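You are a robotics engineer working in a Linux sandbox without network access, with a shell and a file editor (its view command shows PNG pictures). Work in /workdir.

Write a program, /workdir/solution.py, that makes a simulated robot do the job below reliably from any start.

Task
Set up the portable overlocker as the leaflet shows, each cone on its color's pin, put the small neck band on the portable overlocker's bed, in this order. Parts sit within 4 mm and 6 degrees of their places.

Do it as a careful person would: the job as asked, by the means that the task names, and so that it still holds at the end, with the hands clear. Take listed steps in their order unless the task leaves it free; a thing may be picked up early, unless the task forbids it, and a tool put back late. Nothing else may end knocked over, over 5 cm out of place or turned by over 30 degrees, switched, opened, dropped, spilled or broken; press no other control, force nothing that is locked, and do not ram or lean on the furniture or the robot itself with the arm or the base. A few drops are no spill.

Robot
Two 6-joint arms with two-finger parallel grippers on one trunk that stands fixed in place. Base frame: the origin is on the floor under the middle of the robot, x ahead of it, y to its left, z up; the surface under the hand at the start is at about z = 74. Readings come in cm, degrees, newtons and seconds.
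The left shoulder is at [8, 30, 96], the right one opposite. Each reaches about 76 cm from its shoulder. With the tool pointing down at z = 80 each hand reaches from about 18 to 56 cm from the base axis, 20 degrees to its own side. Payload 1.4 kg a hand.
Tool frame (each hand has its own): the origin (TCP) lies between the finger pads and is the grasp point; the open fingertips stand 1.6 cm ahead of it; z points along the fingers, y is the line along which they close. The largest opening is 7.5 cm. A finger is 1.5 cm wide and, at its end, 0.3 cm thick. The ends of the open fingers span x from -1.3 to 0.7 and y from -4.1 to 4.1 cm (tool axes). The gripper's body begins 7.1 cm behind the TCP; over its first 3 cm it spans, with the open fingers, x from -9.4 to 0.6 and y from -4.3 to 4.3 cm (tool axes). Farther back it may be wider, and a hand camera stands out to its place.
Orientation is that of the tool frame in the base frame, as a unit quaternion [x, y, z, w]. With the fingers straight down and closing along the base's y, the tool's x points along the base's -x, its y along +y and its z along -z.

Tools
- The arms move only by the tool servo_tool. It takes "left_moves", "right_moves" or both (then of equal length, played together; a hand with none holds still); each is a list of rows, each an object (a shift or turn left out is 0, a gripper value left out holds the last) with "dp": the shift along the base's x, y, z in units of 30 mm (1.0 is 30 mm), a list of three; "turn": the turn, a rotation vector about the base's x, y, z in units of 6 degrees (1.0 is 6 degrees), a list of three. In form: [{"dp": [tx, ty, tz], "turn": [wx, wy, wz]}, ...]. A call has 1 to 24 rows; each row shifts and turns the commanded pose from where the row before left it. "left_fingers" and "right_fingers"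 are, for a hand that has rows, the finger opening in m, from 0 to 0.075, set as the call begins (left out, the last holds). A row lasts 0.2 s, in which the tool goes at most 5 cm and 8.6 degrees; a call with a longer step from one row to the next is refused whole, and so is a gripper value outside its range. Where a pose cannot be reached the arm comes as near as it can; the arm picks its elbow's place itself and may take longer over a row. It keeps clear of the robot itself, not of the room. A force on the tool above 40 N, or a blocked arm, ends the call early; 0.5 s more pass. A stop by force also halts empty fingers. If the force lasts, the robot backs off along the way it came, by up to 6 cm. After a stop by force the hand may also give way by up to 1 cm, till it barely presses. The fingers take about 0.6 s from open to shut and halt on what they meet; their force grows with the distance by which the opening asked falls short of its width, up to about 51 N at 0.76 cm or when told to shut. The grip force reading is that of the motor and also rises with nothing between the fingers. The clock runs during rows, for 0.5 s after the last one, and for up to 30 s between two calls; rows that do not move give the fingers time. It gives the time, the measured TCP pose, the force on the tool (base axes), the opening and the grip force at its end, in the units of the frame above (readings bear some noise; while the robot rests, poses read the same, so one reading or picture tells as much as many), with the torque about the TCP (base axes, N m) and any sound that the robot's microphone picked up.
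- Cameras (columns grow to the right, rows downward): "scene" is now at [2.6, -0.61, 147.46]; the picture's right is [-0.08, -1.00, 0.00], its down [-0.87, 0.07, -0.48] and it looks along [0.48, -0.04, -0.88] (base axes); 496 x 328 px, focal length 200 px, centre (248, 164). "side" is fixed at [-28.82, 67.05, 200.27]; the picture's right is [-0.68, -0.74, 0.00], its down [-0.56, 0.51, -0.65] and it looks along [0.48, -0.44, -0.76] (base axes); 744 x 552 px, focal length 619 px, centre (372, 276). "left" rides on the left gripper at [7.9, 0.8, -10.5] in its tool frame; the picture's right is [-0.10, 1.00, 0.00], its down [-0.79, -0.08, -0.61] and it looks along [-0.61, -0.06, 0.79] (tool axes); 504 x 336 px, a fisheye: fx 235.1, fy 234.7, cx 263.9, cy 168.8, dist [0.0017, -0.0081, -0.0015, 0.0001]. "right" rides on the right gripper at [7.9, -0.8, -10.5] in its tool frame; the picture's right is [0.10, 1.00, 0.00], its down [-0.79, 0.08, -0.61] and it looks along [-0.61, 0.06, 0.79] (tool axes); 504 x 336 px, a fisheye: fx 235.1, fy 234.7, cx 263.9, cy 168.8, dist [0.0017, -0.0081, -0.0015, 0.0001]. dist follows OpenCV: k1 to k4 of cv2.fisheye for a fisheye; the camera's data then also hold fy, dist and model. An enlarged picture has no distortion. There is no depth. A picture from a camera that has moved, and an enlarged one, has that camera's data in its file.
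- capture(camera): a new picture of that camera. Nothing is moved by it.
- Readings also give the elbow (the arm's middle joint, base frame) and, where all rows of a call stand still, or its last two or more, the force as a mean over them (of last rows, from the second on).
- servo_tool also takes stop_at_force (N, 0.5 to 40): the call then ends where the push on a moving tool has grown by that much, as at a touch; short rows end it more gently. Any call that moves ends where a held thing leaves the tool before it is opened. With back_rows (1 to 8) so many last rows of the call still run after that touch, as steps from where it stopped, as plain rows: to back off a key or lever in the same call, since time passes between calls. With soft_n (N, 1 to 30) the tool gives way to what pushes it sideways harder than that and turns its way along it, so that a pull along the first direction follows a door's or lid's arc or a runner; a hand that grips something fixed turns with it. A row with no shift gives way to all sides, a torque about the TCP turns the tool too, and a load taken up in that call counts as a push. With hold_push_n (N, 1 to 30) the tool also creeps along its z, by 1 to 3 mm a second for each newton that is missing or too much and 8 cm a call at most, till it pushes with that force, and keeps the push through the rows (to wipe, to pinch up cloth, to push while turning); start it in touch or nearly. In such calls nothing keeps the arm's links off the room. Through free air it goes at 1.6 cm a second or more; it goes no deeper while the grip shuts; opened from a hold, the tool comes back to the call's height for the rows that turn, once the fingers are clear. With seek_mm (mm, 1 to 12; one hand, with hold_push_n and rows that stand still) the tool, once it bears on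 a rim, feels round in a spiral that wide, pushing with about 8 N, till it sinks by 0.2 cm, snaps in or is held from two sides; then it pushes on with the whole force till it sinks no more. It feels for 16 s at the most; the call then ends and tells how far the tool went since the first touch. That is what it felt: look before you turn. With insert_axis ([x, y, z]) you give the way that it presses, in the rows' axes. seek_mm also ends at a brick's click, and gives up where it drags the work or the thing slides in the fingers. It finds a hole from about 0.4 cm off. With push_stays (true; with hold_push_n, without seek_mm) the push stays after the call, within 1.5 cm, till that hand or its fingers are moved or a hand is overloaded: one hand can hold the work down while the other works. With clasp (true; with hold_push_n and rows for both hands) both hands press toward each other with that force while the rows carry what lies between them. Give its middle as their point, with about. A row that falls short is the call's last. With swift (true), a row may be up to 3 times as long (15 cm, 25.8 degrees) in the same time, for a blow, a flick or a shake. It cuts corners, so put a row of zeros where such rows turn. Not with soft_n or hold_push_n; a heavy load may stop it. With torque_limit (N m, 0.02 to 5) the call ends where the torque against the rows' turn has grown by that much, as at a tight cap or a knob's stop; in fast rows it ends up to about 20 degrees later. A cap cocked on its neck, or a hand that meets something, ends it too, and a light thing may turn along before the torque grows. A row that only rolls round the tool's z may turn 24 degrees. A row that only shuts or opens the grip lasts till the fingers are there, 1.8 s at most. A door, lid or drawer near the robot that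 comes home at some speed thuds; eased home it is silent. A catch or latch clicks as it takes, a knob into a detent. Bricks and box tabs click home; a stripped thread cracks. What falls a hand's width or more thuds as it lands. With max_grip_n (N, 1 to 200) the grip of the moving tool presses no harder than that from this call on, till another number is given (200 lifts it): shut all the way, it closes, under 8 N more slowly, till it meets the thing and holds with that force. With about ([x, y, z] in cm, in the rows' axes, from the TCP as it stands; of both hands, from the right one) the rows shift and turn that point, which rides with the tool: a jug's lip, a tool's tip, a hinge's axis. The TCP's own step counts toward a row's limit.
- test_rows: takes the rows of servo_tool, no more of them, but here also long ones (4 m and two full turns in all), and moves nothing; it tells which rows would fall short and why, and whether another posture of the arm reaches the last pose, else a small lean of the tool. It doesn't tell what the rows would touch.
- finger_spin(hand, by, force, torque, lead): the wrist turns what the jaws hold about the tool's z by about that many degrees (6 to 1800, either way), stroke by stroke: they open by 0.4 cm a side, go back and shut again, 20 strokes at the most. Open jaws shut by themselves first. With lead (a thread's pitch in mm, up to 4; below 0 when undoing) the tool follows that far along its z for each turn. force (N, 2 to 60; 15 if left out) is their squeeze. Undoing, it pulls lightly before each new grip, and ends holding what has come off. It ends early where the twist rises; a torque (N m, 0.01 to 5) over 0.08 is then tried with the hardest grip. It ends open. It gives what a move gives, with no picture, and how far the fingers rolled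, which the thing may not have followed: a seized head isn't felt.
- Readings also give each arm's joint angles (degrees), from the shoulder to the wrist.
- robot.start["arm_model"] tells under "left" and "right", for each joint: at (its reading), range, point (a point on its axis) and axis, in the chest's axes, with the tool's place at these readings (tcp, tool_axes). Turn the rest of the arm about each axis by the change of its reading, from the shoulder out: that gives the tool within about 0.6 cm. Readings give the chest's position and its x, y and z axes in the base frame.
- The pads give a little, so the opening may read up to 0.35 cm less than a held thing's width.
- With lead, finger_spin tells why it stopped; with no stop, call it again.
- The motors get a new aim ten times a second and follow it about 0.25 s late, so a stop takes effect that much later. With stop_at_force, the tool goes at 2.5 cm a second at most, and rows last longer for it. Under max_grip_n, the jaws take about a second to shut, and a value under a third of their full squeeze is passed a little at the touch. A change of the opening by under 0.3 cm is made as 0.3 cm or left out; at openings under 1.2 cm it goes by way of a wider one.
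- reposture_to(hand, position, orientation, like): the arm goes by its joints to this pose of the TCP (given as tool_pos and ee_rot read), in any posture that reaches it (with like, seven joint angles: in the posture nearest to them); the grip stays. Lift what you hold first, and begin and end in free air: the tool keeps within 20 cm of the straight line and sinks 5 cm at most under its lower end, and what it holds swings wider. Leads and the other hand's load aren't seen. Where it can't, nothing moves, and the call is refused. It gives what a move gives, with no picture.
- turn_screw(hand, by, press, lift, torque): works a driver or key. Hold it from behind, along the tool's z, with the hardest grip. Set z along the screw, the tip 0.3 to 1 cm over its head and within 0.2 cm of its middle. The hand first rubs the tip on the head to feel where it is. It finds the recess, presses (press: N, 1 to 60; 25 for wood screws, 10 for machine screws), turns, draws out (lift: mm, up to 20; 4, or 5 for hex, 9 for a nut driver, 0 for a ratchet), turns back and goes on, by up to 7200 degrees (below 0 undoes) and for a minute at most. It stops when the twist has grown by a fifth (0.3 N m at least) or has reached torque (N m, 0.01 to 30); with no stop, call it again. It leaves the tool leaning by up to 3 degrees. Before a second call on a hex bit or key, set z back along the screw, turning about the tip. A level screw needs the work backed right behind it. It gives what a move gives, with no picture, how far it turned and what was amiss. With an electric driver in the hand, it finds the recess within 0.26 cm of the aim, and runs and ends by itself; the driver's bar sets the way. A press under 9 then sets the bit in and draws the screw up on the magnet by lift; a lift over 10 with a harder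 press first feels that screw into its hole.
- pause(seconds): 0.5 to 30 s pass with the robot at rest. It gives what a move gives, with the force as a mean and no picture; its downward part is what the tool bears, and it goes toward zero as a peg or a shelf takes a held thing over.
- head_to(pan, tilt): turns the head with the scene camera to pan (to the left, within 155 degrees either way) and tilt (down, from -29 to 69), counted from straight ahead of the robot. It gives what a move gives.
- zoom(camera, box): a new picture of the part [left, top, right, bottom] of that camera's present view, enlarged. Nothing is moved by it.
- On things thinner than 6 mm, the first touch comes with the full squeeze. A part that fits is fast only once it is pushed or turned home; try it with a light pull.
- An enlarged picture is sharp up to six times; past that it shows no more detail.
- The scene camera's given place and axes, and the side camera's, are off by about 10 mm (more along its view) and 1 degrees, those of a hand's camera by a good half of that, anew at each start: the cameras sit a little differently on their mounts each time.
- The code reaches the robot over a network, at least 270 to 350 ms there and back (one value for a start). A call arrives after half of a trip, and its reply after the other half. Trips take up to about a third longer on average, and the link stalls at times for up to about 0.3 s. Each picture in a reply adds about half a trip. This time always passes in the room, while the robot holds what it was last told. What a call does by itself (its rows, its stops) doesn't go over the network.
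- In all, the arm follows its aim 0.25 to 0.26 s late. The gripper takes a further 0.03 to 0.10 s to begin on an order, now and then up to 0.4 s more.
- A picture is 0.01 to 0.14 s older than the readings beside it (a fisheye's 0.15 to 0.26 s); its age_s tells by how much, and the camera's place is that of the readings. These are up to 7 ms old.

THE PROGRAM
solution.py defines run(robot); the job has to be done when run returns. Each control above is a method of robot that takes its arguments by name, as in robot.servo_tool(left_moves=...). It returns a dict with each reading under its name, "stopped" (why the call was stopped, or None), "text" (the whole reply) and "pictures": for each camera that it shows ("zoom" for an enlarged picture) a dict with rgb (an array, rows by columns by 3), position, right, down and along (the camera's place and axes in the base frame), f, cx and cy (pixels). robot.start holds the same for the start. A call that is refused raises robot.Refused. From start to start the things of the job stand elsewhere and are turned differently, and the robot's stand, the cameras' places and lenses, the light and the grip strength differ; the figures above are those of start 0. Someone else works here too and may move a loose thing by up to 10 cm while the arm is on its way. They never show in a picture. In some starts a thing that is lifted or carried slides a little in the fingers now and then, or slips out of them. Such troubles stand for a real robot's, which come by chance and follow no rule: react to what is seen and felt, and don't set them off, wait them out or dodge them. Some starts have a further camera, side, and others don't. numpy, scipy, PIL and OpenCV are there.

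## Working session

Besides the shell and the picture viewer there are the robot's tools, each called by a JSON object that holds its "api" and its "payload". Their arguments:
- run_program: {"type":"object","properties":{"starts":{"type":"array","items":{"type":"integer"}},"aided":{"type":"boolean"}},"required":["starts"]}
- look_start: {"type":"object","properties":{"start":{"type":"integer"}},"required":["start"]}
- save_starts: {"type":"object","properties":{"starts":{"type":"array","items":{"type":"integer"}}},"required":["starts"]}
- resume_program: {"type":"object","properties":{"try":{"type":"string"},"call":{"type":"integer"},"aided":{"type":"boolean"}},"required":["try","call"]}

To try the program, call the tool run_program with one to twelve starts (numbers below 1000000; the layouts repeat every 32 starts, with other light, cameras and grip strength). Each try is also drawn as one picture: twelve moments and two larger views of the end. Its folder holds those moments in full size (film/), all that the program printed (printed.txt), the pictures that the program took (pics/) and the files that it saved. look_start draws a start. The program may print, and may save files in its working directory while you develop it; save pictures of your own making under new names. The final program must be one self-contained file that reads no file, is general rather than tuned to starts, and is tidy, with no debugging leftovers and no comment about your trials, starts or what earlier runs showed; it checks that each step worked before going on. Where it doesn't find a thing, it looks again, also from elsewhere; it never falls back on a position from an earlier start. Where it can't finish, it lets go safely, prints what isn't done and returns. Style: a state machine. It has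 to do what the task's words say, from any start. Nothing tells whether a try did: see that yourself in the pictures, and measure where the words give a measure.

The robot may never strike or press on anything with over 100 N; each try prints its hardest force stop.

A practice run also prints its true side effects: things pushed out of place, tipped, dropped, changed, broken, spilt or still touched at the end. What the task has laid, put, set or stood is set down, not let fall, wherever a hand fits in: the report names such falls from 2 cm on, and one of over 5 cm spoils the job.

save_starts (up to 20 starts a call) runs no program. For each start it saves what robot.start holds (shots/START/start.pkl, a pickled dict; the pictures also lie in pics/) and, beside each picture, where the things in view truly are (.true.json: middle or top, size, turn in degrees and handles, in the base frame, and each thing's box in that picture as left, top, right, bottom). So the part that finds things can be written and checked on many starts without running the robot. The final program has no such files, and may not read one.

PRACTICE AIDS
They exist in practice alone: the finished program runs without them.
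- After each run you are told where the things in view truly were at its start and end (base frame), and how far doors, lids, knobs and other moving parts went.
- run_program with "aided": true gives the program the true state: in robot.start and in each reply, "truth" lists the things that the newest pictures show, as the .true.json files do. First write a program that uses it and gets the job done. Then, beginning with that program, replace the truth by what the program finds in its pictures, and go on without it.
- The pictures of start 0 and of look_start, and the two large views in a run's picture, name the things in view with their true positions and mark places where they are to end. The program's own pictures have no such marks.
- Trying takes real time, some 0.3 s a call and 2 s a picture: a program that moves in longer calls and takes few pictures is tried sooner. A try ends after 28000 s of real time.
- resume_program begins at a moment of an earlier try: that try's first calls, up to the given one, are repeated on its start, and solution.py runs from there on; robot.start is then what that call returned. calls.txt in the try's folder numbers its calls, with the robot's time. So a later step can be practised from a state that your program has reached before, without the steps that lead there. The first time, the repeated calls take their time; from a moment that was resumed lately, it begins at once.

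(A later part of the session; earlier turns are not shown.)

```bash
cd /workdir && cat src/h_robot.py src/i_bench.py
```

```text
# --------------------------------------------------------------------------- driving the robot

STILL = {'dp': [0, 0, 0]}
MAX_ROWS = 24
PANORAMA_SCALE = 3


def row_of(twist):
    return {'dp': [float(v) / 3 for v in twist[:3]], 'turn': [float(v) / 6 for v in twist[3:]]}


class Arm(Reach):
    """An arm with its gripper and camera."""

    def __init__(self, rig, name, side):
        super().__init__(side)
        self.rig, self.name, self.joints = rig, name, None
        self.note(rig.robot.start)
        first = Picture(rig.robot.start['pictures'][name], WHITE)
        self.mount = self.given_mount = self.reading.inv() @ first.given
        self.white = WHITE

    def note(self, reply):
        """Takes over the readings; what was learnt of the last posture fades as the arm leaves it."""
        turn = Rotation.from_quat(reply[self.name + '_ee_rot']).as_matrix()
        self.reading = Pose(reply[self.name + '_tool_pos'], turn)
        self.opening, self.force = reply[self.name + '_opening'], np.array(reply[self.name + '_force'])
        before, self.joints = self.joints, joints_for(self.side, self.reading.p, self.reading.R)[0][0]
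        if before is not None and norm(self.joints - before) > 0.15:
            fading = np.ones(len(self.errors))
            fading[-6:] = 0.9 * np.exp(-norm(self.joints - before) / 40)
            self.errors = self.errors * fading
            self.doubt = self.doubt * np.outer(fading, fading) + np.diag(1 - fading ** 2)

    @property
    def modes(self):
        return Posture(self.side, self.joints).error_modes()[0]

    @property
    def tool(self):
        return self.reading.moved(self.modes @ self.errors)

    def bodies(self):
        """The hand, and the links with the camera, where they are now."""
        centres, radii = self.balls(self.joints, self.opening)
        chosen = np.r_[:len(LINK_RADII), -5:0]
        return [Body(hand_shapes(round(self.opening, 1)), self.tool), Body([Balls(centres[0, chosen], radii[chosen])])]

    def send(self, rows, opening=None, **options):
        if opening is not None:
            options[self.name + '_fingers'] = float(np.clip(opening, 0, MAX_OPENING)) / 100
        return self.rig.call('servo_tool', **{self.name + '_moves': rows}, **options)

    def fingers(self, opening, **options):
        return self.send([STILL] * 3, opening, **options)

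    def follow(self, path, speed):
        """Runs along joint waypoints at about speed cm a row, slower at ends and bends; tells if the hand arrived."""
        fine = np.vstack([a + np.outer(np.arange(50) / 50, b - a) for a, b in zip(path, path[1:])] + [path[-1]])
        posture = Posture(self.side, fine)
        turns = np.linalg.norm(spin_of(posture.R[1:] @ posture.R[:-1].transpose(0, 2, 1)), axis=1)
        steps = np.maximum(np.linalg.norm(np.diff(posture.p, axis=0), axis=1), turns / 2) / speed
        done = np.cumsum(steps) - steps / 2
        legs = np.diff(posture.p[::50], axis=0)
        bends = [done[50 * k] for k in range(1, len(legs)) if angle_between(legs[k - 1], legs[k]) > 40]
        steps = steps / np.clip(np.sqrt(np.abs(done[:, None] - [0, *bends, steps.sum()]).min(1) / 1.5), 0.35, 1)
        clock = np.r_[0, np.cumsum(steps)]
        ticks = np.linspace(0, clock[-1], int(clock[-1]) + 2)[1:]
        posture = Posture(self.side, np.array([np.interp(ticks, clock, column) for column in fine.T]).T)
        poses = [Pose(p, R) for p, R in zip(posture.p, posture.R)]
        for batch in np.array_split(np.arange(len(poses)), -(-len(poses) // MAX_ROWS)):
            stops = [self.reading] + [poses[k] for k in batch]
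            reply = self.send([row_of(a.twist_to(b)) for a, b in zip(stops, stops[1:])])
            miss = self.reading.twist_to(stops[-1])
            if reply['stopped'] or norm(miss[:3]) > 1.5 or norm(miss[3:]) > 4:
                return False
        return True

    def twist_to(self, target):
        """The change of the reading that brings the true tool to the target."""
        posture = Posture(self.side, self.joints_to(target.p[None], target.R[None])[0])
        return self.reading.twist_to(Pose(posture.p[0], posture.R[0]))

    def glide(self, target, speed=1.5, **options):
        """Goes straight to the target at speed cm a row."""
        twist = self.twist_to(target)
        count = min(int(max(norm(twist[:3]), norm(twist[3:]) / 2.5) / speed) + 1, MAX_ROWS)
        return self.send([row_of(twist / count)] * count, **options)

    def settle(self, target, point=(0, 0, 0), within=0.08):
        """Glides to the target, and again while the given point of the hand lies off."""
        for _ in range(3):
            if self.glide(target)['stopped']:
                return False
            if norm(self.tool(point) - target(point)) < within:
                break
        return norm(self.tool(point) - target(point)) < 0.6

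    def picture(self):
        picture = Picture(self.rig.call('capture', camera=self.name)['pictures'][self.name], self.white)
        picture.blockers = [self.bodies()[0], *self.rig.other(self).bodies()]
        self.place(picture)
        return picture

    def place(self, picture):
        """Gives a picture that was taken in the present posture its true place."""
        picture.pose = (picture.given @ self.given_mount.inv()).moved(self.modes @ self.errors) @ self.mount
        picture.blockers[0] = self.bodies()[0]

    def find_mount(self, picture):
        """Finds from the fingers' outline where the camera truly sits; tells how well that fitted."""
        picture.pose, blockers, picture.blockers = self.given_mount, picture.blockers, []
        fit = fit_pose(Body(finger_edges(self.opening)), [picture], spread(0.55, 0.4), pivot=self.given_mount.p)
        picture.blockers = blockers
        return fit.quality, fit.pose.inv() @ self.given_mount

    def learn(self, picture, landmark, others):
        """Corrects the error modes by how a body of known place lies in the hand's picture."""
        modes, tool = self.modes, self.tool
        doubt = modes @ self.doubt @ modes.T
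        unsure = np.trace(doubt[:3, :3]) > 0.15 or np.trace(doubt[3:, 3:]) > 0.8
        fit = fit_pose(landmark, [picture], doubt, others, tool.p, search=unsure)
        if fit.quality < 0.35 or fit.agreed < 40:
            return fit
        twist = tool.twist_to(landmark.pose @ fit.pose.inv() @ tool)
        link = self.doubt @ modes.T
        self.errors = self.errors + link @ np.linalg.solve(doubt, twist)
        self.doubt = self.doubt - link @ fit.information @ np.linalg.solve(np.eye(6) + doubt @ fit.information, link.T)
        self.place(picture)
        return fit


class Rig:
    """The robot's arms and its scene camera."""

    def __init__(self, robot):
        self.robot = robot
        self.arms = [Arm(self, 'left', 1), Arm(self, 'right', -1)]
        self.white, self.correction = WHITE, Pose()
        self.overview = Picture(robot.start['pictures']['scene'], self.white)

    def other(self, arm):
        return self.arms[arm is self.arms[0]]

    def call(self, control, **arguments):
        reply = getattr(self.robot, control)(**arguments)
        if 'left_tool_pos' in reply:
            for arm in self.arms:
                arm.note(reply)
        return reply

    def scene_picture(self, data):
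        picture = Picture(data, self.white)
        picture.pose = self.correction @ picture.given
        picture.blockers = [body for arm in self.arms for body in arm.bodies()]
        return picture

    def look(self):
        self.overview = self.scene_picture(self.call('capture', camera='scene')['pictures']['scene'])
        return self.overview

    def look_at(self, points):
        """An enlarged picture of the scene camera that holds these points."""
        self.overview.pose = self.correction @ self.overview.given
        pixels, size = self.overview.project(points), np.array(self.overview.free.shape[::-1])
        half = size * np.clip((np.ptp(pixels, axis=0) / size).max(), 1 / 6, 1) / 2
        centre = np.clip((pixels.min(0) + pixels.max(0)) / 2, half, size - half)
        return self.scene_picture(self.enlarged('scene', centre - half, 2 * half))

    def panorama(self, points):
        """One sharp picture that holds these points, put together from enlarged ones."""
        self.overview.pose = self.correction @ self.overview.given
        pixels, size = self.overview.project(points), np.array(self.overview.free.shape[::-1])
        low, high = np.clip(pixels.min(0), 0, size), np.clip(pixels.max(0), 0, size)
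        tile = size / PANORAMA_SCALE
        counts = np.clip(np.ceil((high - low) / tile - 0.1), 1, PANORAMA_SCALE).astype(int)
        corner = np.clip((low + high - counts * tile) / 2, 0, size - counts * tile)
        tiles = [[self.enlarged('scene', corner + tile * (column, row), tile) for column in range(counts[0])]
                 for row in range(counts[1])]
        return self.scene_picture({**tiles[0][0], 'rgb': np.vstack([np.hstack([t['rgb'] for t in row]) for row in tiles])})

    def enlarged(self, camera, corner, size):
        return self.call('zoom', camera=camera, box=[float(v) for v in np.r_[corner, corner + size]])['pictures']['zoom']


# --------------------------------------------------------------------------- the bench and the skills

TABLE_TOP = 74.0


class Setback(Exception):
    """A step did not work as planned."""


class Part:
    def __init__(self, name, kind, pose):
        self.name, self.kind, self.pose, self.seat = name, kind, pose, None

    @property
    def body(self):
        return self.kind.body.at(self.pose)

    @property
    def middle(self):
        return self.pose(self.kind.middle)


def turned(covariance, R):
    """A twist covariance that is given in the axes R, in outer axes."""
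    both = np.kron(np.eye(2), R)
    return both @ covariance @ both.T


class Bench:
    """What is known of the table and all on it, and the arms' skills."""

    def __init__(self, robot):
        self.rig = Rig(robot)
        self.machine, self.parts, self.clutter = None, [], []
        self.room = Body([Box((0, 130), (-130, 130), (60, TABLE_TOP)), Box((-9, 15.5), (-45, 45), (60, 84)),
                          Lathe(-5.5, 0, [(4.5, 80), (4.5, 160)])])
        self.generator = np.random.default_rng(0)

    def things(self, without=None):
        """All bodies on the table but for the machine and one part."""
        return [part.body for part in self.parts if part is not without] + self.clutter

    def scenery(self, without=None):
        return [self.room, *([self.machine] if self.machine else []), *self.things(without)]

    def obstacles(self, arm, without=None):
        other = self.rig.other(arm)
        centres, radii = other.balls(other.joints, other.opening)
        chosen = radii > 0.35
        return self.scenery(without) + [Body([Balls(centres[0, chosen], radii[chosen] + 1.0)])]

    def travel_to(self, arm, joints, held=None, speed=3.2):
        """Takes the arm round all obstacles to a posture."""
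        load = arm.tool.local(held.pose(held.kind.skin)) if held else None
        grip = arm.tool.inv() @ held.pose if held else None
        course = Course(arm, arm.joints, joints, arm.opening, self.obstacles(arm, held), load)
        path = course.find() if course.end_gaps[1] > -0.1 else None
        if path is None:
            raise Setback('no free way for the %s arm' % arm.name)
        arrived = arm.follow(path, speed)
        if held:
            held.pose = arm.tool @ grip
        if not arrived:
            raise Setback('the %s arm did not arrive' % arm.name)

    def go(self, arm, tool, held=None, speed=3.2):
        joints, room = arm.joints_to(tool.p[None], tool.R[None])
        if room[0] < 0:
            raise Setback('out of reach of the %s arm' % arm.name)
        self.travel_to(arm, joints[0], held, speed)

    def viewpoint(self, arm, points, distances, margin=3.0, taste=None, without=None):
        """A posture from which the arm's camera sees the points from such a distance, or None."""
        draw, count = self.generator, 1500
        R = about(2, draw.uniform(-130, 130, count)) @ about(1, -draw.uniform(0, 75, count)) @ POINTING_DOWN
        R = R @ about(2, draw.normal(0, 20, count))
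        eyes = points.mean(0) - draw.uniform(*distances, (count, 1)) * (R @ arm.mount.R @ unit([0, -0.33, 1]))
        joints, room = arm.joints_to(eyes - R @ arm.mount.p, R)
        eyes, joints = eyes[room > 10], joints[room > 10]
        costs = travel(joints, arm.joints) / 60 + (joints[:, 4] / 80) ** 2 + (taste(joints, eyes) if taste else 0)
        best, obstacles = (np.inf, None), self.obstacles(arm)
        order = np.argsort(costs)[:250]
        if len(order):
            order = order[arm.clearance(joints[order], arm.opening, obstacles) >= min(margin, FAR) - 0.01]
        blockers = self.obstacles(arm, without)[1:]
        for k in order[:60]:
            if costs[k] < best[0]:
                hidden = np.any([body.hides(points, eyes[k]) for body in blockers], axis=0).mean()
                if hidden < 0.7 and costs[k] + 5 * hidden < best[0]:
                    best = costs[k] + 5 * hidden, joints[k]
        return best[1]

    def hand_look(self, arm):
        """A picture of the hand's camera, placed by the machine in it as far as that shows."""
        picture = arm.picture()
        arm.learn(picture, self.machine, self.things())
        return picture

    def calibrate(self, arm):
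        """Finds the camera's mount, then the arm's errors, from a few views of the machine."""
        marks = self.machine.pose([(x, 0, PLATE_TOP + 1) for x in (-12.2, -5.2, 5.2)] + [(-7, y, BED_TOP + 1) for y in (-10, -22)])

        def novelty(joints, eyes):
            modes = Posture(arm.side, joints).error_modes()
            return -0.5 * np.log(np.einsum('nij,jk,nik->n', modes, arm.doubt, modes)) + 3 * ramp(eyes[:, 2], 112, 100)

        mounts = []
        for view in range(8):
            joints = self.viewpoint(arm, marks, (30, 44), taste=novelty)
            if joints is None:
                continue
            self.travel_to(arm, joints)
            picture = arm.picture()
            if view < 3:
                mounts.append(arm.find_mount(picture))
                arm.mount = max(mounts, key=lambda m: m[0])[1]
                arm.place(picture)
            if arm.learn(picture, self.machine, self.things()).quality > 0.5 and view >= 3:
                return
        raise Setback('the %s camera does not find the machine' % arm.name)

    def refit(self, part, pictures, covariance, search=False):
        """Fits a part to the pictures; tells how well its outline agreed."""
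        if part.kind.round:
            flat = turned(np.diag([1, 1, 1, 1, 1, 0.01]), part.pose.R)
            covariance = flat @ covariance @ flat
        fit = fit_pose(part.body, pictures, covariance, [self.machine, *self.things(part)], part.middle, search)
        if fit.quality > 0.2:
            part.pose = fit.pose
        return fit.quality

    def take(self, part, carry):
        """Grasps a part by sight and lifts it; returns its pose in the tool's frame."""
        arm, site, grasp = carry.arm, carry.pick, carry.grasp
        hold = part.pose.inv() @ site.tool
        arm.fingers(grasp.opening, max_grip_n=200)
        self.go(arm, site.tool.shifted(site.way))
        for share, doubt in ((0.35, spread((0.5, 0.5, 0.25), 2)), (0.0, spread(0.15, 1))):
            if self.refit(part, [self.hand_look(arm)], doubt, search=share > 0) < 0.35:
                raise Setback('the %s is not where it was' % part.name)
            if not arm.settle((part.pose @ hold).shifted(share * site.way), within=0.12):
                raise Setback('the hand did not get to the %s' % part.name)
        arm.fingers(0, max_grip_n=part.kind.squeeze)
        if abs(arm.opening - grasp.width) > 0.7:
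            raise Setback('the grasp missed the %s' % part.name)
        grip = arm.tool.inv() @ part.pose
        grip.p[1] += hold.inv().p[1] - grip.p[1]
        arm.glide(arm.tool.shifted(part.kind.lift * Z), 0.8)
        part.pose = arm.tool @ grip
        return self.see_held(arm, part, search=True)

    def see_held(self, arm, part, search=False, more=()):
        """Finds by sight how the part lies in the hand."""
        grip = arm.tool.inv() @ part.pose
        picture = self.hand_look(arm)
        part.pose = arm.tool @ grip
        doubt = turned(spread((0.25, 0.1, 0.25), (1.5, 3, 1.5)), arm.tool.R)
        if self.refit(part, [picture, *more], doubt, search) < 0.2:
            raise Setback('the %s is not in the hand as it was' % part.name)
        return arm.tool.inv() @ part.pose

    @staticmethod
    def tool_for(part, grip, goal, near):
        """The tool pose, close to near in its turn, that puts the held part at the goal."""
        now = near.R @ grip.R
        if part.kind.round:
            R = spin_onto(now[:, 2], goal.R[:, 2]) @ now
        else:
            R = max(goal.R @ part.kind.symmetries, key=lambda option: np.trace(option.T @ now))
        return Pose(goal.p, R) @ grip.inv()

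    def line_up(self, arm, part, goal, within=0.04, more=None):
        """Brings the held part to the goal by sight; returns its pose in the tool's frame."""
        for _ in range(4):
            grip = self.see_held(arm, part, more=more() if more else ())
            target = self.tool_for(part, grip, goal, arm.tool)
            miss = part.pose.twist_to(target @ grip)
            if norm(miss[:2]) < within and abs(miss[2]) < 0.2 and norm(miss[3:]) < 1.0:
                break
            arm.settle(target, grip.p, within)
            part.pose = arm.tool @ grip
        return grip
```

```bash
cd /workdir && for f in build lib mont dbg aid x5 x6 x7 feas; do echo "#### $f"; cat dev/$f.py; done
```

```text
#### build
import glob,sys
s=''.join(open(f).read() for f in sorted(glob.glob('/workdir/src/[a-z]_*.py')))
for f in sys.argv[1:]: s+='\n\n'+open('/workdir/dev/'+f+'.py').read()
open('/workdir/solution.py','w').write(s); compile(s,'solution.py','exec'); print(s.count('\n'),'lines')
#### lib
import glob,os
import resource; resource.setrlimit(resource.RLIMIT_AS,(3000<<20,3000<<20)); os.environ["OPENBLAS_NUM_THREADS"]="1"
for f in sorted(glob.glob('/workdir/src/[a-z]_*.py')): exec(compile(open(f).read(),f,'exec'))
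import pickle,sys,time,json
sys.path.insert(0,'/workdir/dev')
from mont import mont
np.set_printoptions(suppress=True,precision=2,linewidth=170)
def draw(pic,bodies,scale=1,others=(),gamma=1,shade=True):
    im=(255*(pic.rgb[...,::-1]/255.)**gamma).astype(np.uint8)
    if shade: im[pic.free==0,1]=np.minimum(im[pic.free==0,1],235)+20
    im=cv2.resize(im,None,fx=scale,fy=scale,interpolation=cv2.INTER_CUBIC)
    for b in bodies:
        e=Edges(pic,b,[o for o in bodies if o is not b]+list(others),b.pose.p)
        for u,w in zip(e.pixels,e.crease):
            cv2.circle(im,tuple(np.round(((u+.5)*scale-.5)*8).astype(int)),7,(255,255,0) if w else (255,0,255),-1,cv2.LINE_AA,3)
    return im
def load(f): return pickle.load(open(f,'rb'))
def first(d): return list(d['pictures'].values())[0]
def toolpose(d,h): return Pose(d[h+'_tool_pos'],Rotation.from_quat(d[h+'_ee_rot']).as_matrix())
#### mont
import sys,cv2,numpy as np
def mont(files,out,cols=2,scale=1.0,crop=None,labels=None):
    ims=[]
    for i,f in enumerate(files):
        im=cv2.imread(f) if isinstance(f,str) else f
        if im is None: im=np.zeros((100,100,3),np.uint8)
        if crop: im=im[crop[1]:crop[3],crop[0]:crop[2]]
        im=cv2.resize(im,None,fx=scale,fy=scale,interpolation=cv2.INTER_CUBIC if scale>1 else cv2.INTER_AREA)
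        lab=labels[i] if labels else (f[-32:] if isinstance(f,str) else str(i))
        cv2.putText(im,lab,(3,12),cv2.FONT_HERSHEY_SIMPLEX,0.4,(0,255,255),1)
        ims.append(im)
    h=max(i.shape[0] for i in ims);w=max(i.shape[1] for i in ims)
    rows=(len(ims)+cols-1)//cols
    M=np.zeros((rows*h,cols*w,3),np.uint8)
    for k,i in enumerate(ims):
        M[k//cols*h:k//cols*h+i.shape[0],k%cols*w:k%cols*w+i.shape[1]]=i
    cv2.imwrite(out,M)
if __name__=='__main__':
    mont(sys.argv[4:],sys.argv[1],int(sys.argv[2]),float(sys.argv[3]))
#### dbg
import pickle,time,traceback
np.set_printoptions(suppress=True,precision=2,linewidth=200)
T0=time.time(); DBG={'n':0,'truth':None,'calls':0}
def say(*a): print(f'[{DBG["calls"]}|{DBG.get("clock",0):.0f}]',*a,flush=True)
_call=Rig.call
def call(self,control,**kw):
    r=_call(self,control,**kw); DBG['calls']+=1; DBG['clock']=r.get('clock',DBG.get('clock',0))
    if r.get('truth') and r.get('pictures'): DBG['truth']=r['truth']
    if r.get('stopped'): say('STOPPED',r['stopped'])
    DBG['last']=r
    return r
Rig.call=call
def overlay(pic,bodies,tag,others=(),scale=2):
    im=cv2.resize((255*(pic.rgb[...,::-1]/255.)**.75).astype(np.uint8),None,fx=scale,fy=scale,interpolation=cv2.INTER_CUBIC)
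    for b in bodies:
        e=Edges(pic,b,[o for o in bodies if o is not b]+list(others),b.pose.p)
        for u,w in zip(e.pixels,e.crease):
            cv2.circle(im,tuple(np.round(((u+.5)*scale-.5)*8).astype(int)),6,(255,255,0) if w else (255,0,255),-1,cv2.LINE_AA,3)
    cv2.imwrite(f'o{DBG["calls"]:04d}_{tag}.jpg',im,[1,88])
def true_pose(t,kinds):
    k=kinds[t['name']]; R=spin(Z*(t['yaw']+(90 if t['name']=='bed extension' else 0)))
    return Pose(np.array(t['centre'])-R@k.middle,R)
def true_machine():
    for t in DBG['truth'] or []:
        if 'top' in t: DBG['M']=upright(t['top'],t['yaw'])@Pose((11,17,-9.5))
    return DBG.get('M')
def versus(bench,part):
    M=true_machine()
    if M is None: return ''
    mine=bench.machine.pose.local(part.middle); C=[t for t in DBG['truth'] if t['name'].split()[-1]==part.name.split()[-1] and 'centre' in t]
    if not C: return 'untold'
    t=min(C,key=lambda t:norm(M.local(t['centre'])-mine))
    return f"err {mine-M.local(t['centre'])} tilt {part.pose.tilt:.1f}/{t.get('tilt')} yaw {part.pose.yaw:.1f}/{t.get('yaw')}"
_refit=Bench.refit
def refit(self,part,pictures,cov,search=False):
    b=part.pose; q=_refit(self,part,pictures,cov,search)
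    say(f'refit {part.name} q{q:.2f} at',self.machine.pose.local(part.pose.p),'d',b.twist_to(part.pose),versus(self,part))
    for i,p in enumerate(pictures): overlay(p,[part.body,self.machine],part.name.split()[-1]+str(i),self.things(part))
    return q
Bench.refit=refit
_learn=Arm.learn
def learn(self,pic,lm,others):
    b=self.tool; f=_learn(self,pic,lm,others); d=b.twist_to(self.tool)
    if f.quality<.5 or norm(d[:3])>.25 or norm(d[3:])>.5: say(f'learn {self.name} q{f.quality:.2f} n{f.agreed:.0f}',d)
    return f
Arm.learn=learn
_fm=Arm.find_mount
def fm(self,pic):
    q,m=_fm(self,pic); say(f'mount {self.name} q{q:.2f}',self.given_mount.twist_to(m)); return q,m
Arm.find_mount=fm
def txt(r): return (r['text'].split('clock')[0]+'|'+r['text'].split('head pan')[1][20:]).replace('\n',' ')[:600]
def hzoom(b,arm,point,half,tag):
    p=b.hand_look(arm); u=p.project(np.array([point]))[0]
    r=b.rig.call('zoom',camera=arm.name,box=[float(v) for v in np.r_[u-half,u+half]]); z=Picture(r['pictures']['zoom'],arm.white); z.blockers=list(p.blockers); arm.place(z); keep(z,tag,b); overlay(z,[q.body for q in b.parts],tag,scale=1)
#### aid
def aided_setup(robot):
    b=Bench(robot); rig=b.rig; T=robot.start['truth']; DBG['truth']=T
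    K={'cone holder':holder_kind(),'thread cone':cone_kind('red'),'bed extension':extension_kind(),'trim catcher':catcher_kind(),'thread tree':tree_kind()}
    off=np.round((np.array([t for t in T if 'band' in t['name']][0]['centre'])-[31.5,-29.3,74.2])/5)*5
    b.clutter=[Body([Hull([(x,y,z) for y in(-4,-46) for x,z in((67,74),(80,101),(85,74))]),Box((-50,120),(-90,-66),(0,200)),Box((46,62),(42.5,57),(74,83),3),Box((45.5,60),(-62,-48),(74,84),3)],Pose(off))]
    for arm in rig.arms:
        arm.fingers(3.0); out=unit((arm.tool.p-arm_base(arm.side))*[1,1,0])
        arm.glide(Pose((arm_base(arm.side)+24*out)*[1,1,0]+91*Z,arm.tool.R),2.5)
        arm.glide(arm.tool.shifted(9*Z),2.5)
    b.machine=Body(machine_shapes(),true_machine())
    b.park={}
    for arm in rig.arms:
        az=arm.side*(70 if arm.side>0 or off[1]<10 else 0)
        b.park[arm.name]=np.array([az,-35,75,88-6,0,0.]); b.park[arm.name]=joints_for(arm.side,arm_base(arm.side)*[1,1,0]+spin(Z*az)@[19,0,101],aimed(az,10))[0][0]
        b.travel_to(arm,b.park[arm.name]); arm.fingers(5.0)
    rig.look(); T=DBG['truth']
    M=b.machine.pose; pics=[rig.look_at(M([(-18,-34,0),(-18,6,0),(18,6,0),(18,-34,0),(16,-20,26)])),rig.look_at(M([(-17,5,0),(-17,-28,0),(3,-28,10)])),rig.look_at(M([(-8,5,0),(17,5,0),(17,-25,12)]))]
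    f=fit_pose(b.machine,pics,spread(1.5,1.5),pivot=M((0,-12,5))); f=fit_pose(b.machine.at(f.pose),pics,spread(.5,.7),pivot=M((0,-12,5)),search=False)
    rig.correction=M@f.pose.inv(); say('scene',f.quality,M.twist_to(f.pose))
    full=rig.look()
    for t in T:
        if t['name'] in K:
            k,n=K[t['name']],t['name']
            if n=='thread cone':
                u=full.project(np.array([t['centre']])); c=max(CONE_COLOURS,key=lambda c:Picture.sample(full.colour(c,1),u)[0]); k,n=cone_kind(c),c+' cone'
            b.parts.append(Part(n,k,true_pose(t,K)))
            if n=='thread tree': b.clutter.append(Body([Box((-2,2),(-2,2),(0,3.2))],b.parts[-1].pose))
    return b
def named(b,n): return [p for p in b.parts if n in p.name]
def state(arm,tag=''):
    r=DBG['last']; say(tag,'tool',arm.tool.p,'read',arm.reading.p,'F',arm.force,'open',arm.opening,r.get(arm.name+'_grasp_force'))
LOG=[]
def keep(pic,tag,b):
    d=list(DBG['last']['pictures'].values())[0]; LOG.append((tag,d,pic.pose.p,pic.pose.R,b.machine.pose.p,b.machine.pose.R,[(p.name,p.pose.p,p.pose.R) for p in b.parts])); pickle.dump(LOG,open('views.pkl','wb'))
def closeup(b,arm,points,dist,tag,taste=None,without=None):
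    j=b.viewpoint(arm,np.array(points,float),dist,taste=taste,without=without)
    if j is None: say('no view',tag); return
    b.travel_to(arm,j); p=b.hand_look(arm); keep(p,tag,b); overlay(p,[b.machine]+[q.body for q in b.parts],tag); return p
def toward(point,direction,w=4): return lambda j,e: w*(1-unit(e-point)@unit(direction))
#### x5
def txt(r): return (r['text'].split('clock')[0]+'|'+r['text'].split('head pan')[1][20:]).replace('\n',' ')[:600]
def hzoom(b,arm,point,half,tag):
    p=b.hand_look(arm); u=p.project(np.array([point]))[0]
    r=b.rig.call('zoom',camera=arm.name,box=[float(v) for v in np.r_[u-half,u+half]]); z=Picture(r['pictures']['zoom'],arm.white); z.blockers=list(p.blockers); arm.place(z); keep(z,tag,b); overlay(z,[q.body for q in b.parts],tag,scale=1)
def run(robot):
    b=aided_setup(robot); L,R=b.rig.arms; M=b.machine.pose
    for arm in (R,L):
        b.calibrate(arm); b.travel_to(arm,b.park[arm.name])
    for name,z,pin in(('holder',3.5,'green'),('green cone',3.9,'green')):
        part=min(named(b,name),key=lambda p:abs(p.pose.p[0]-35)); g=M@Pose((PINS[pin],0,z))
        c=plan_carry([L],part.kind,part.pose,g,8.3,b.scenery(part))
        grip=b.take(part,c); state(L,'taken')
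        if 'cone' in name: b.go(L,Pose(M((-5,-2,42)),aimed(-70,85)),part); b.see_held(L,part)
        if 'cone' in name: closeup(b,R,[part.pose((x,0,-.3)) for x in(-2,2)],(16,22),'under',toward(part.pose.p,-part.pose.R[:,2],12)); hzoom(b,R,part.pose.p,50,'underz')
        b.travel_to(R,b.park['right']); grip=b.see_held(L,part)
        top=g.shifted((PIN_TOP-z+.8)*Z)
        b.go(L,b.tool_for(part,grip,top.shifted(1.5*Z),c.place.tool),part)
        grip=b.line_up(L,part,top,.08)
        r=L.glide(b.tool_for(part,grip,g.shifted(-.2*Z),L.tool),.45,stop_at_force=5); part.pose=L.tool@grip; state(L,'down'); say(M.local(part.pose.p))
        if M.local(part.pose.p)[2]>z+.5:
            r=L.send([STILL]*3,hold_push_n=6,seek_mm=4,insert_axis=[0,0,-1]); state(L,'seek'); print(txt(r)); part.pose=L.tool@grip; say(M.local(part.pose.p))
            r=L.glide(b.tool_for(part,grip,g.shifted(-.2*Z),L.tool),.45,stop_at_force=5); part.pose=L.tool@grip; state(L,'down'); say(M.local(part.pose.p))
        b.see_held(L,part)
        r=L.fingers(c.grasp.opening); print(txt(r)); b.refit(part,[b.hand_look(L)],spread(.5,2),True)
        L.glide(L.tool.shifted(c.place.way)); b.refit(part,[b.hand_look(L)],spread(.5,2),True)
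    b.travel_to(L,b.park['left'])
    part=named(b,'tree')[0]; blk=b.clutter.pop()
    c=plan_carry([R],part.kind,part.pose,M@Pose((0,0,3.5)),4.5,b.scenery(part)); say(c.cost,c.grasp.pose.p,c.grasp.width)
    grip=b.take(part,c); state(R,'taken'); b.clutter.append(blk)
    b.go(R,b.tool_for(part,grip,M@Pose((0,0,11)),c.place.tool),part); b.see_held(R,part)
    for d in([-1,1,.1],[0,1,.4]):
        closeup(b,L,[part.pose((0,0,z)) for z in(-.5,-1)],(14,22),'foot',toward(part.pose.p,d,12)); hzoom(b,L,part.pose.p,40,'footz'); hzoom(b,L,M((0,0,6.7)),30,'sockz')
    say('time',time.time()-T0)
#### x6
def run(robot):
    b=aided_setup(robot); L,R=b.rig.arms; M=b.machine.pose
    for arm in (L,R):
        b.calibrate(arm); b.travel_to(arm,b.park[arm.name])
    part=named(b,'tree')[0]; blk=b.clutter.pop(); g=M@Pose((0,0,3.5))
    part.kind.grasps=[x for x in part.kind.grasps if x.width==1.45]; part.kind.lift=6
    c=plan_carry([R],part.kind,part.pose,g,4.5,b.scenery(part)); say(c.cost,c.grasp.pose.p,c.grasp.width)
    grip=b.take(part,c); state(R,'taken'); b.clutter.append(blk)
    b.go(R,b.tool_for(part,grip,M@Pose((0,0,9)),c.place.tool),part); grip=b.see_held(R,part)
    for d in([-1,1,.3],[0,1,.6]):
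        closeup(b,L,[M((0,0,z)) for z in(7,8.5)],(14,22),'foot',toward(M((0,0,8)),d,12)); hzoom(b,L,M((0,0,8.5)),45,'footz')
    def observe():
        p=b.hand_look(L); u=p.project(M([(0,0,8.5)]))[0]
        r=b.rig.call('zoom',camera='left',box=[float(v) for v in np.r_[u-60,u+60]]); z=Picture(r['pictures']['zoom'],L.white); z.blockers=list(p.blockers); L.place(z); keep(z,'obs',b)
        return [p,z]
    for k in range(4):
        grip=b.line_up(R,part,g.shifted(3.8*Z),.06,observe)
        r=R.glide(b.tool_for(part,grip,g.shifted(-.2*Z),R.tool),.4,stop_at_force=5); part.pose=R.tool@grip; state(R,'down'); say(M.local(part.pose.p))
        grip=b.see_held(R,part,more=observe())
        if M.local(part.pose.p)[2]<6: break
        if k>=2:
            r=R.send([STILL]*3,hold_push_n=6,seek_mm=4,insert_axis=[0,0,-1]); state(R,'seek'); say(r.get('the right tool went since the first touch')); part.pose=R.tool@grip; grip=b.see_held(R,part,more=observe())
            if M.local(part.pose.p)[2]<6: break
        R.glide(R.tool.shifted(.8*Z)); part.pose=R.tool@grip
    say('time',time.time()-T0)
#### x7
PARKED=np.array([0,-20,70,84,0,0.])
def run(robot):
    b=Bench(robot); rig=b.rig; D=[]; TR=list(robot.start['truth'])
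    _e=rig.enlarged
    for arm in rig.arms:
        arm.fingers(3.0); out=unit((arm.tool.p-arm_base(arm.side))*[1,1,0])
        arm.glide(Pose((arm_base(arm.side)+24*out)*[1,1,0]+91*Z,arm.tool.R),2.5)
        arm.glide(arm.tool.shifted(12*Z),2.5)
        high=np.r_[arm.joints[0],PARKED[1:]]
        say(arm.joints,arm.follow([arm.joints,high,PARKED],3.2),arm.joints)
    rig.call('head_to',pan=0,tilt=55); rig.look(); full=DBG['last']['pictures']['scene']; TR+=DBG['truth']
    got=[]
    sp=rig.scene_picture
    rig.scene_picture=lambda d:(got.append(d),sp(d))[1]
    rig.enlarged=lambda *a:(lambda d:(TR.extend(DBG['truth']),d)[1])(_e(*a))
    p=rig.panorama([(x,y,z) for x,z in((17,74),(80,74),(66,103)) for y in(-80,80)])
    cv2.imwrite('pano.jpg',p.rgb[...,::-1])
    pickle.dump(dict(full=full,pano=got[-1],truth=TR,start={k:v for k,v in robot.start['pictures'].items() if k!='side'},joints=[a.joints for a in rig.arms]),open('survey.pkl','wb'))
    say('time',time.time()-T0)
#### feas
exec(open('/workdir/dev/lib.py').read())
def truth(st):
    T=[]
    for f in sorted(glob.glob(f'/workdir/shots/{st}/pics/*.true.json')):
        for t in json.load(open(f))['things']:
            if not any(t['name']==u['name'] and t.get('centre')==u.get('centre') for u in T): T.append(t)
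    return T
KINDS={'cone holder':holder_kind(),'thread cone':cone_kind('red'),'bed extension':extension_kind(),'trim catcher':catcher_kind(),'thread tree':tree_kind()}
def world(st,flip=0):
    T=truth(st); parts=[]; fixed=[]
    off=np.round((np.array([t for t in T if 'band' in t['name']][0]['centre'])-[31.5,-29.3,74.2])/5)*5
    T=[t for t in T if t['name'] not in('grey cardigan','orange shorts')]+[dict(name='grey cardigan',corners=np.array([[47,44,0],[61,42.4,0],[61,56,0],[46,56,0]])+off,top_z=83),dict(name='orange shorts',corners=np.array([[45.8,-48,0],[45.8,-60.5,0],[59.6,-61,0],[59.9,-49,0]])+off,top_z=85)]
    for t in T:
        n=t['name']
        if 'top' in t: M=upright(t['top'],t['yaw'])@Pose((11,17,-9.5))
        elif n in KINDS:
            k=KINDS[n]; R=spin(Z*(t['yaw']+(90 if n=='bed extension' else 0)))
            if t['tilt']>45: R=spin(Z*(t['yaw']+180*flip))@spin(X*t['tilt'])
            parts.append([n,Pose(np.array(t['centre'])-R@k.middle,R)])
            if n=='thread tree': fixed.append(Body([Box((-2,2),(-2,2),(0,3.2))],parts[-1][1]))
        elif n in('grey cardigan','orange shorts'):
            c=np.array(t['corners'])[:,:2]; m=c.mean(0)
            fixed.append(Body([Hull(np.r_[np.c_[m+(c-m)*1.1,[74]*4],np.c_[m+(c-m)*.8,[t['top_z']]*4]])]))
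            pass
    fixed+=[Body([Box((0,120),(-100,100),(60,74)),Box((-9,15.5),(-44,44),(60,84)),Lathe(-5.5,0,[(4,80),(4,150)])]),
        Body([Hull([(x,y,z) for y in(-4,-46) for x,z in((67,74),(80,101),(85,74))]),Box((-50,120),(-90,-66),(0,200))],Pose(off)),Body(machine_shapes(),M)]
    return M,parts,fixed
def desc(c):
    def d(s): 
        z=s.tool.R[:,2]; j,r=c.arm.joints_to(s.tool.p[None],s.tool.R[None]); return f'{s.cost:.1f}(t{angle_between(z,-Z):.0f} h{heading(z):.0f} r{r[0]:.0f})'
    return f"{'RL'[c.arm.side>0]} g{c.grasp.cost:.1f}/w{c.grasp.width}@{c.grasp.pose.p[0]:.0f},{c.grasp.pose.p[2]:.0f} {d(c.pick)} {d(c.place)}"
if __name__=='__main__':
  arms=[Reach(1),Reach(-1)]
  for a in sys.argv[1:]:
    st=int(a.rstrip('f')); M,parts,fixed=world(st,a.endswith('f')); print('---',a,M.p)
    jobs=[('bed extension',upright((-13.15,-17,2.2+1.4),90),2.5),('trim catcher',Pose((9.6,-29.55,.9)),2.2)]
    jobs+=[('cone holder',Pose((x,0,3.5)),8.3) for x in PINS.values()]+[('thread cone',Pose((x,0,3.9)),8.3) for x in PINS.values()]+[('thread tree',Pose((0,0,3.5)),4.5)]
    done=set()
    for n,g,rise in jobs:
        t0=time.time(); C=[i for i,p in enumerate(parts) if p[0]==n and i not in done]
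        if n=='thread cone':
            o=sorted([i for i,p in enumerate(parts) if p[0]==n],key=lambda i:i)
        i=min(C,key=lambda i:parts[i][1].p[0])
        obs=fixed+[KINDS[p[0]].body.at(p[1]) for j,p in enumerate(parts) if j!=i]
        c=plan_carry(arms,KINDS[n],parts[i][1],M@g,rise,obs) if n.split()[1] in os.environ.get('ONLY',n) else 0
        if c==0: pass
        elif c is None or c.cost>(3.2 if 'ext' in n else 2.5) or 'tree' in n or len(sys.argv)<4: print(f'{n[-7:]:8}',parts[i][1].p.round(0),round(parts[i][1].tilt),desc(c) if c else 'NONE',f'{time.time()-t0:.1f}s')
        parts[i][1]=M@g; done.add(i)
```

View /workdir/runs/012_start22/pano.jpg

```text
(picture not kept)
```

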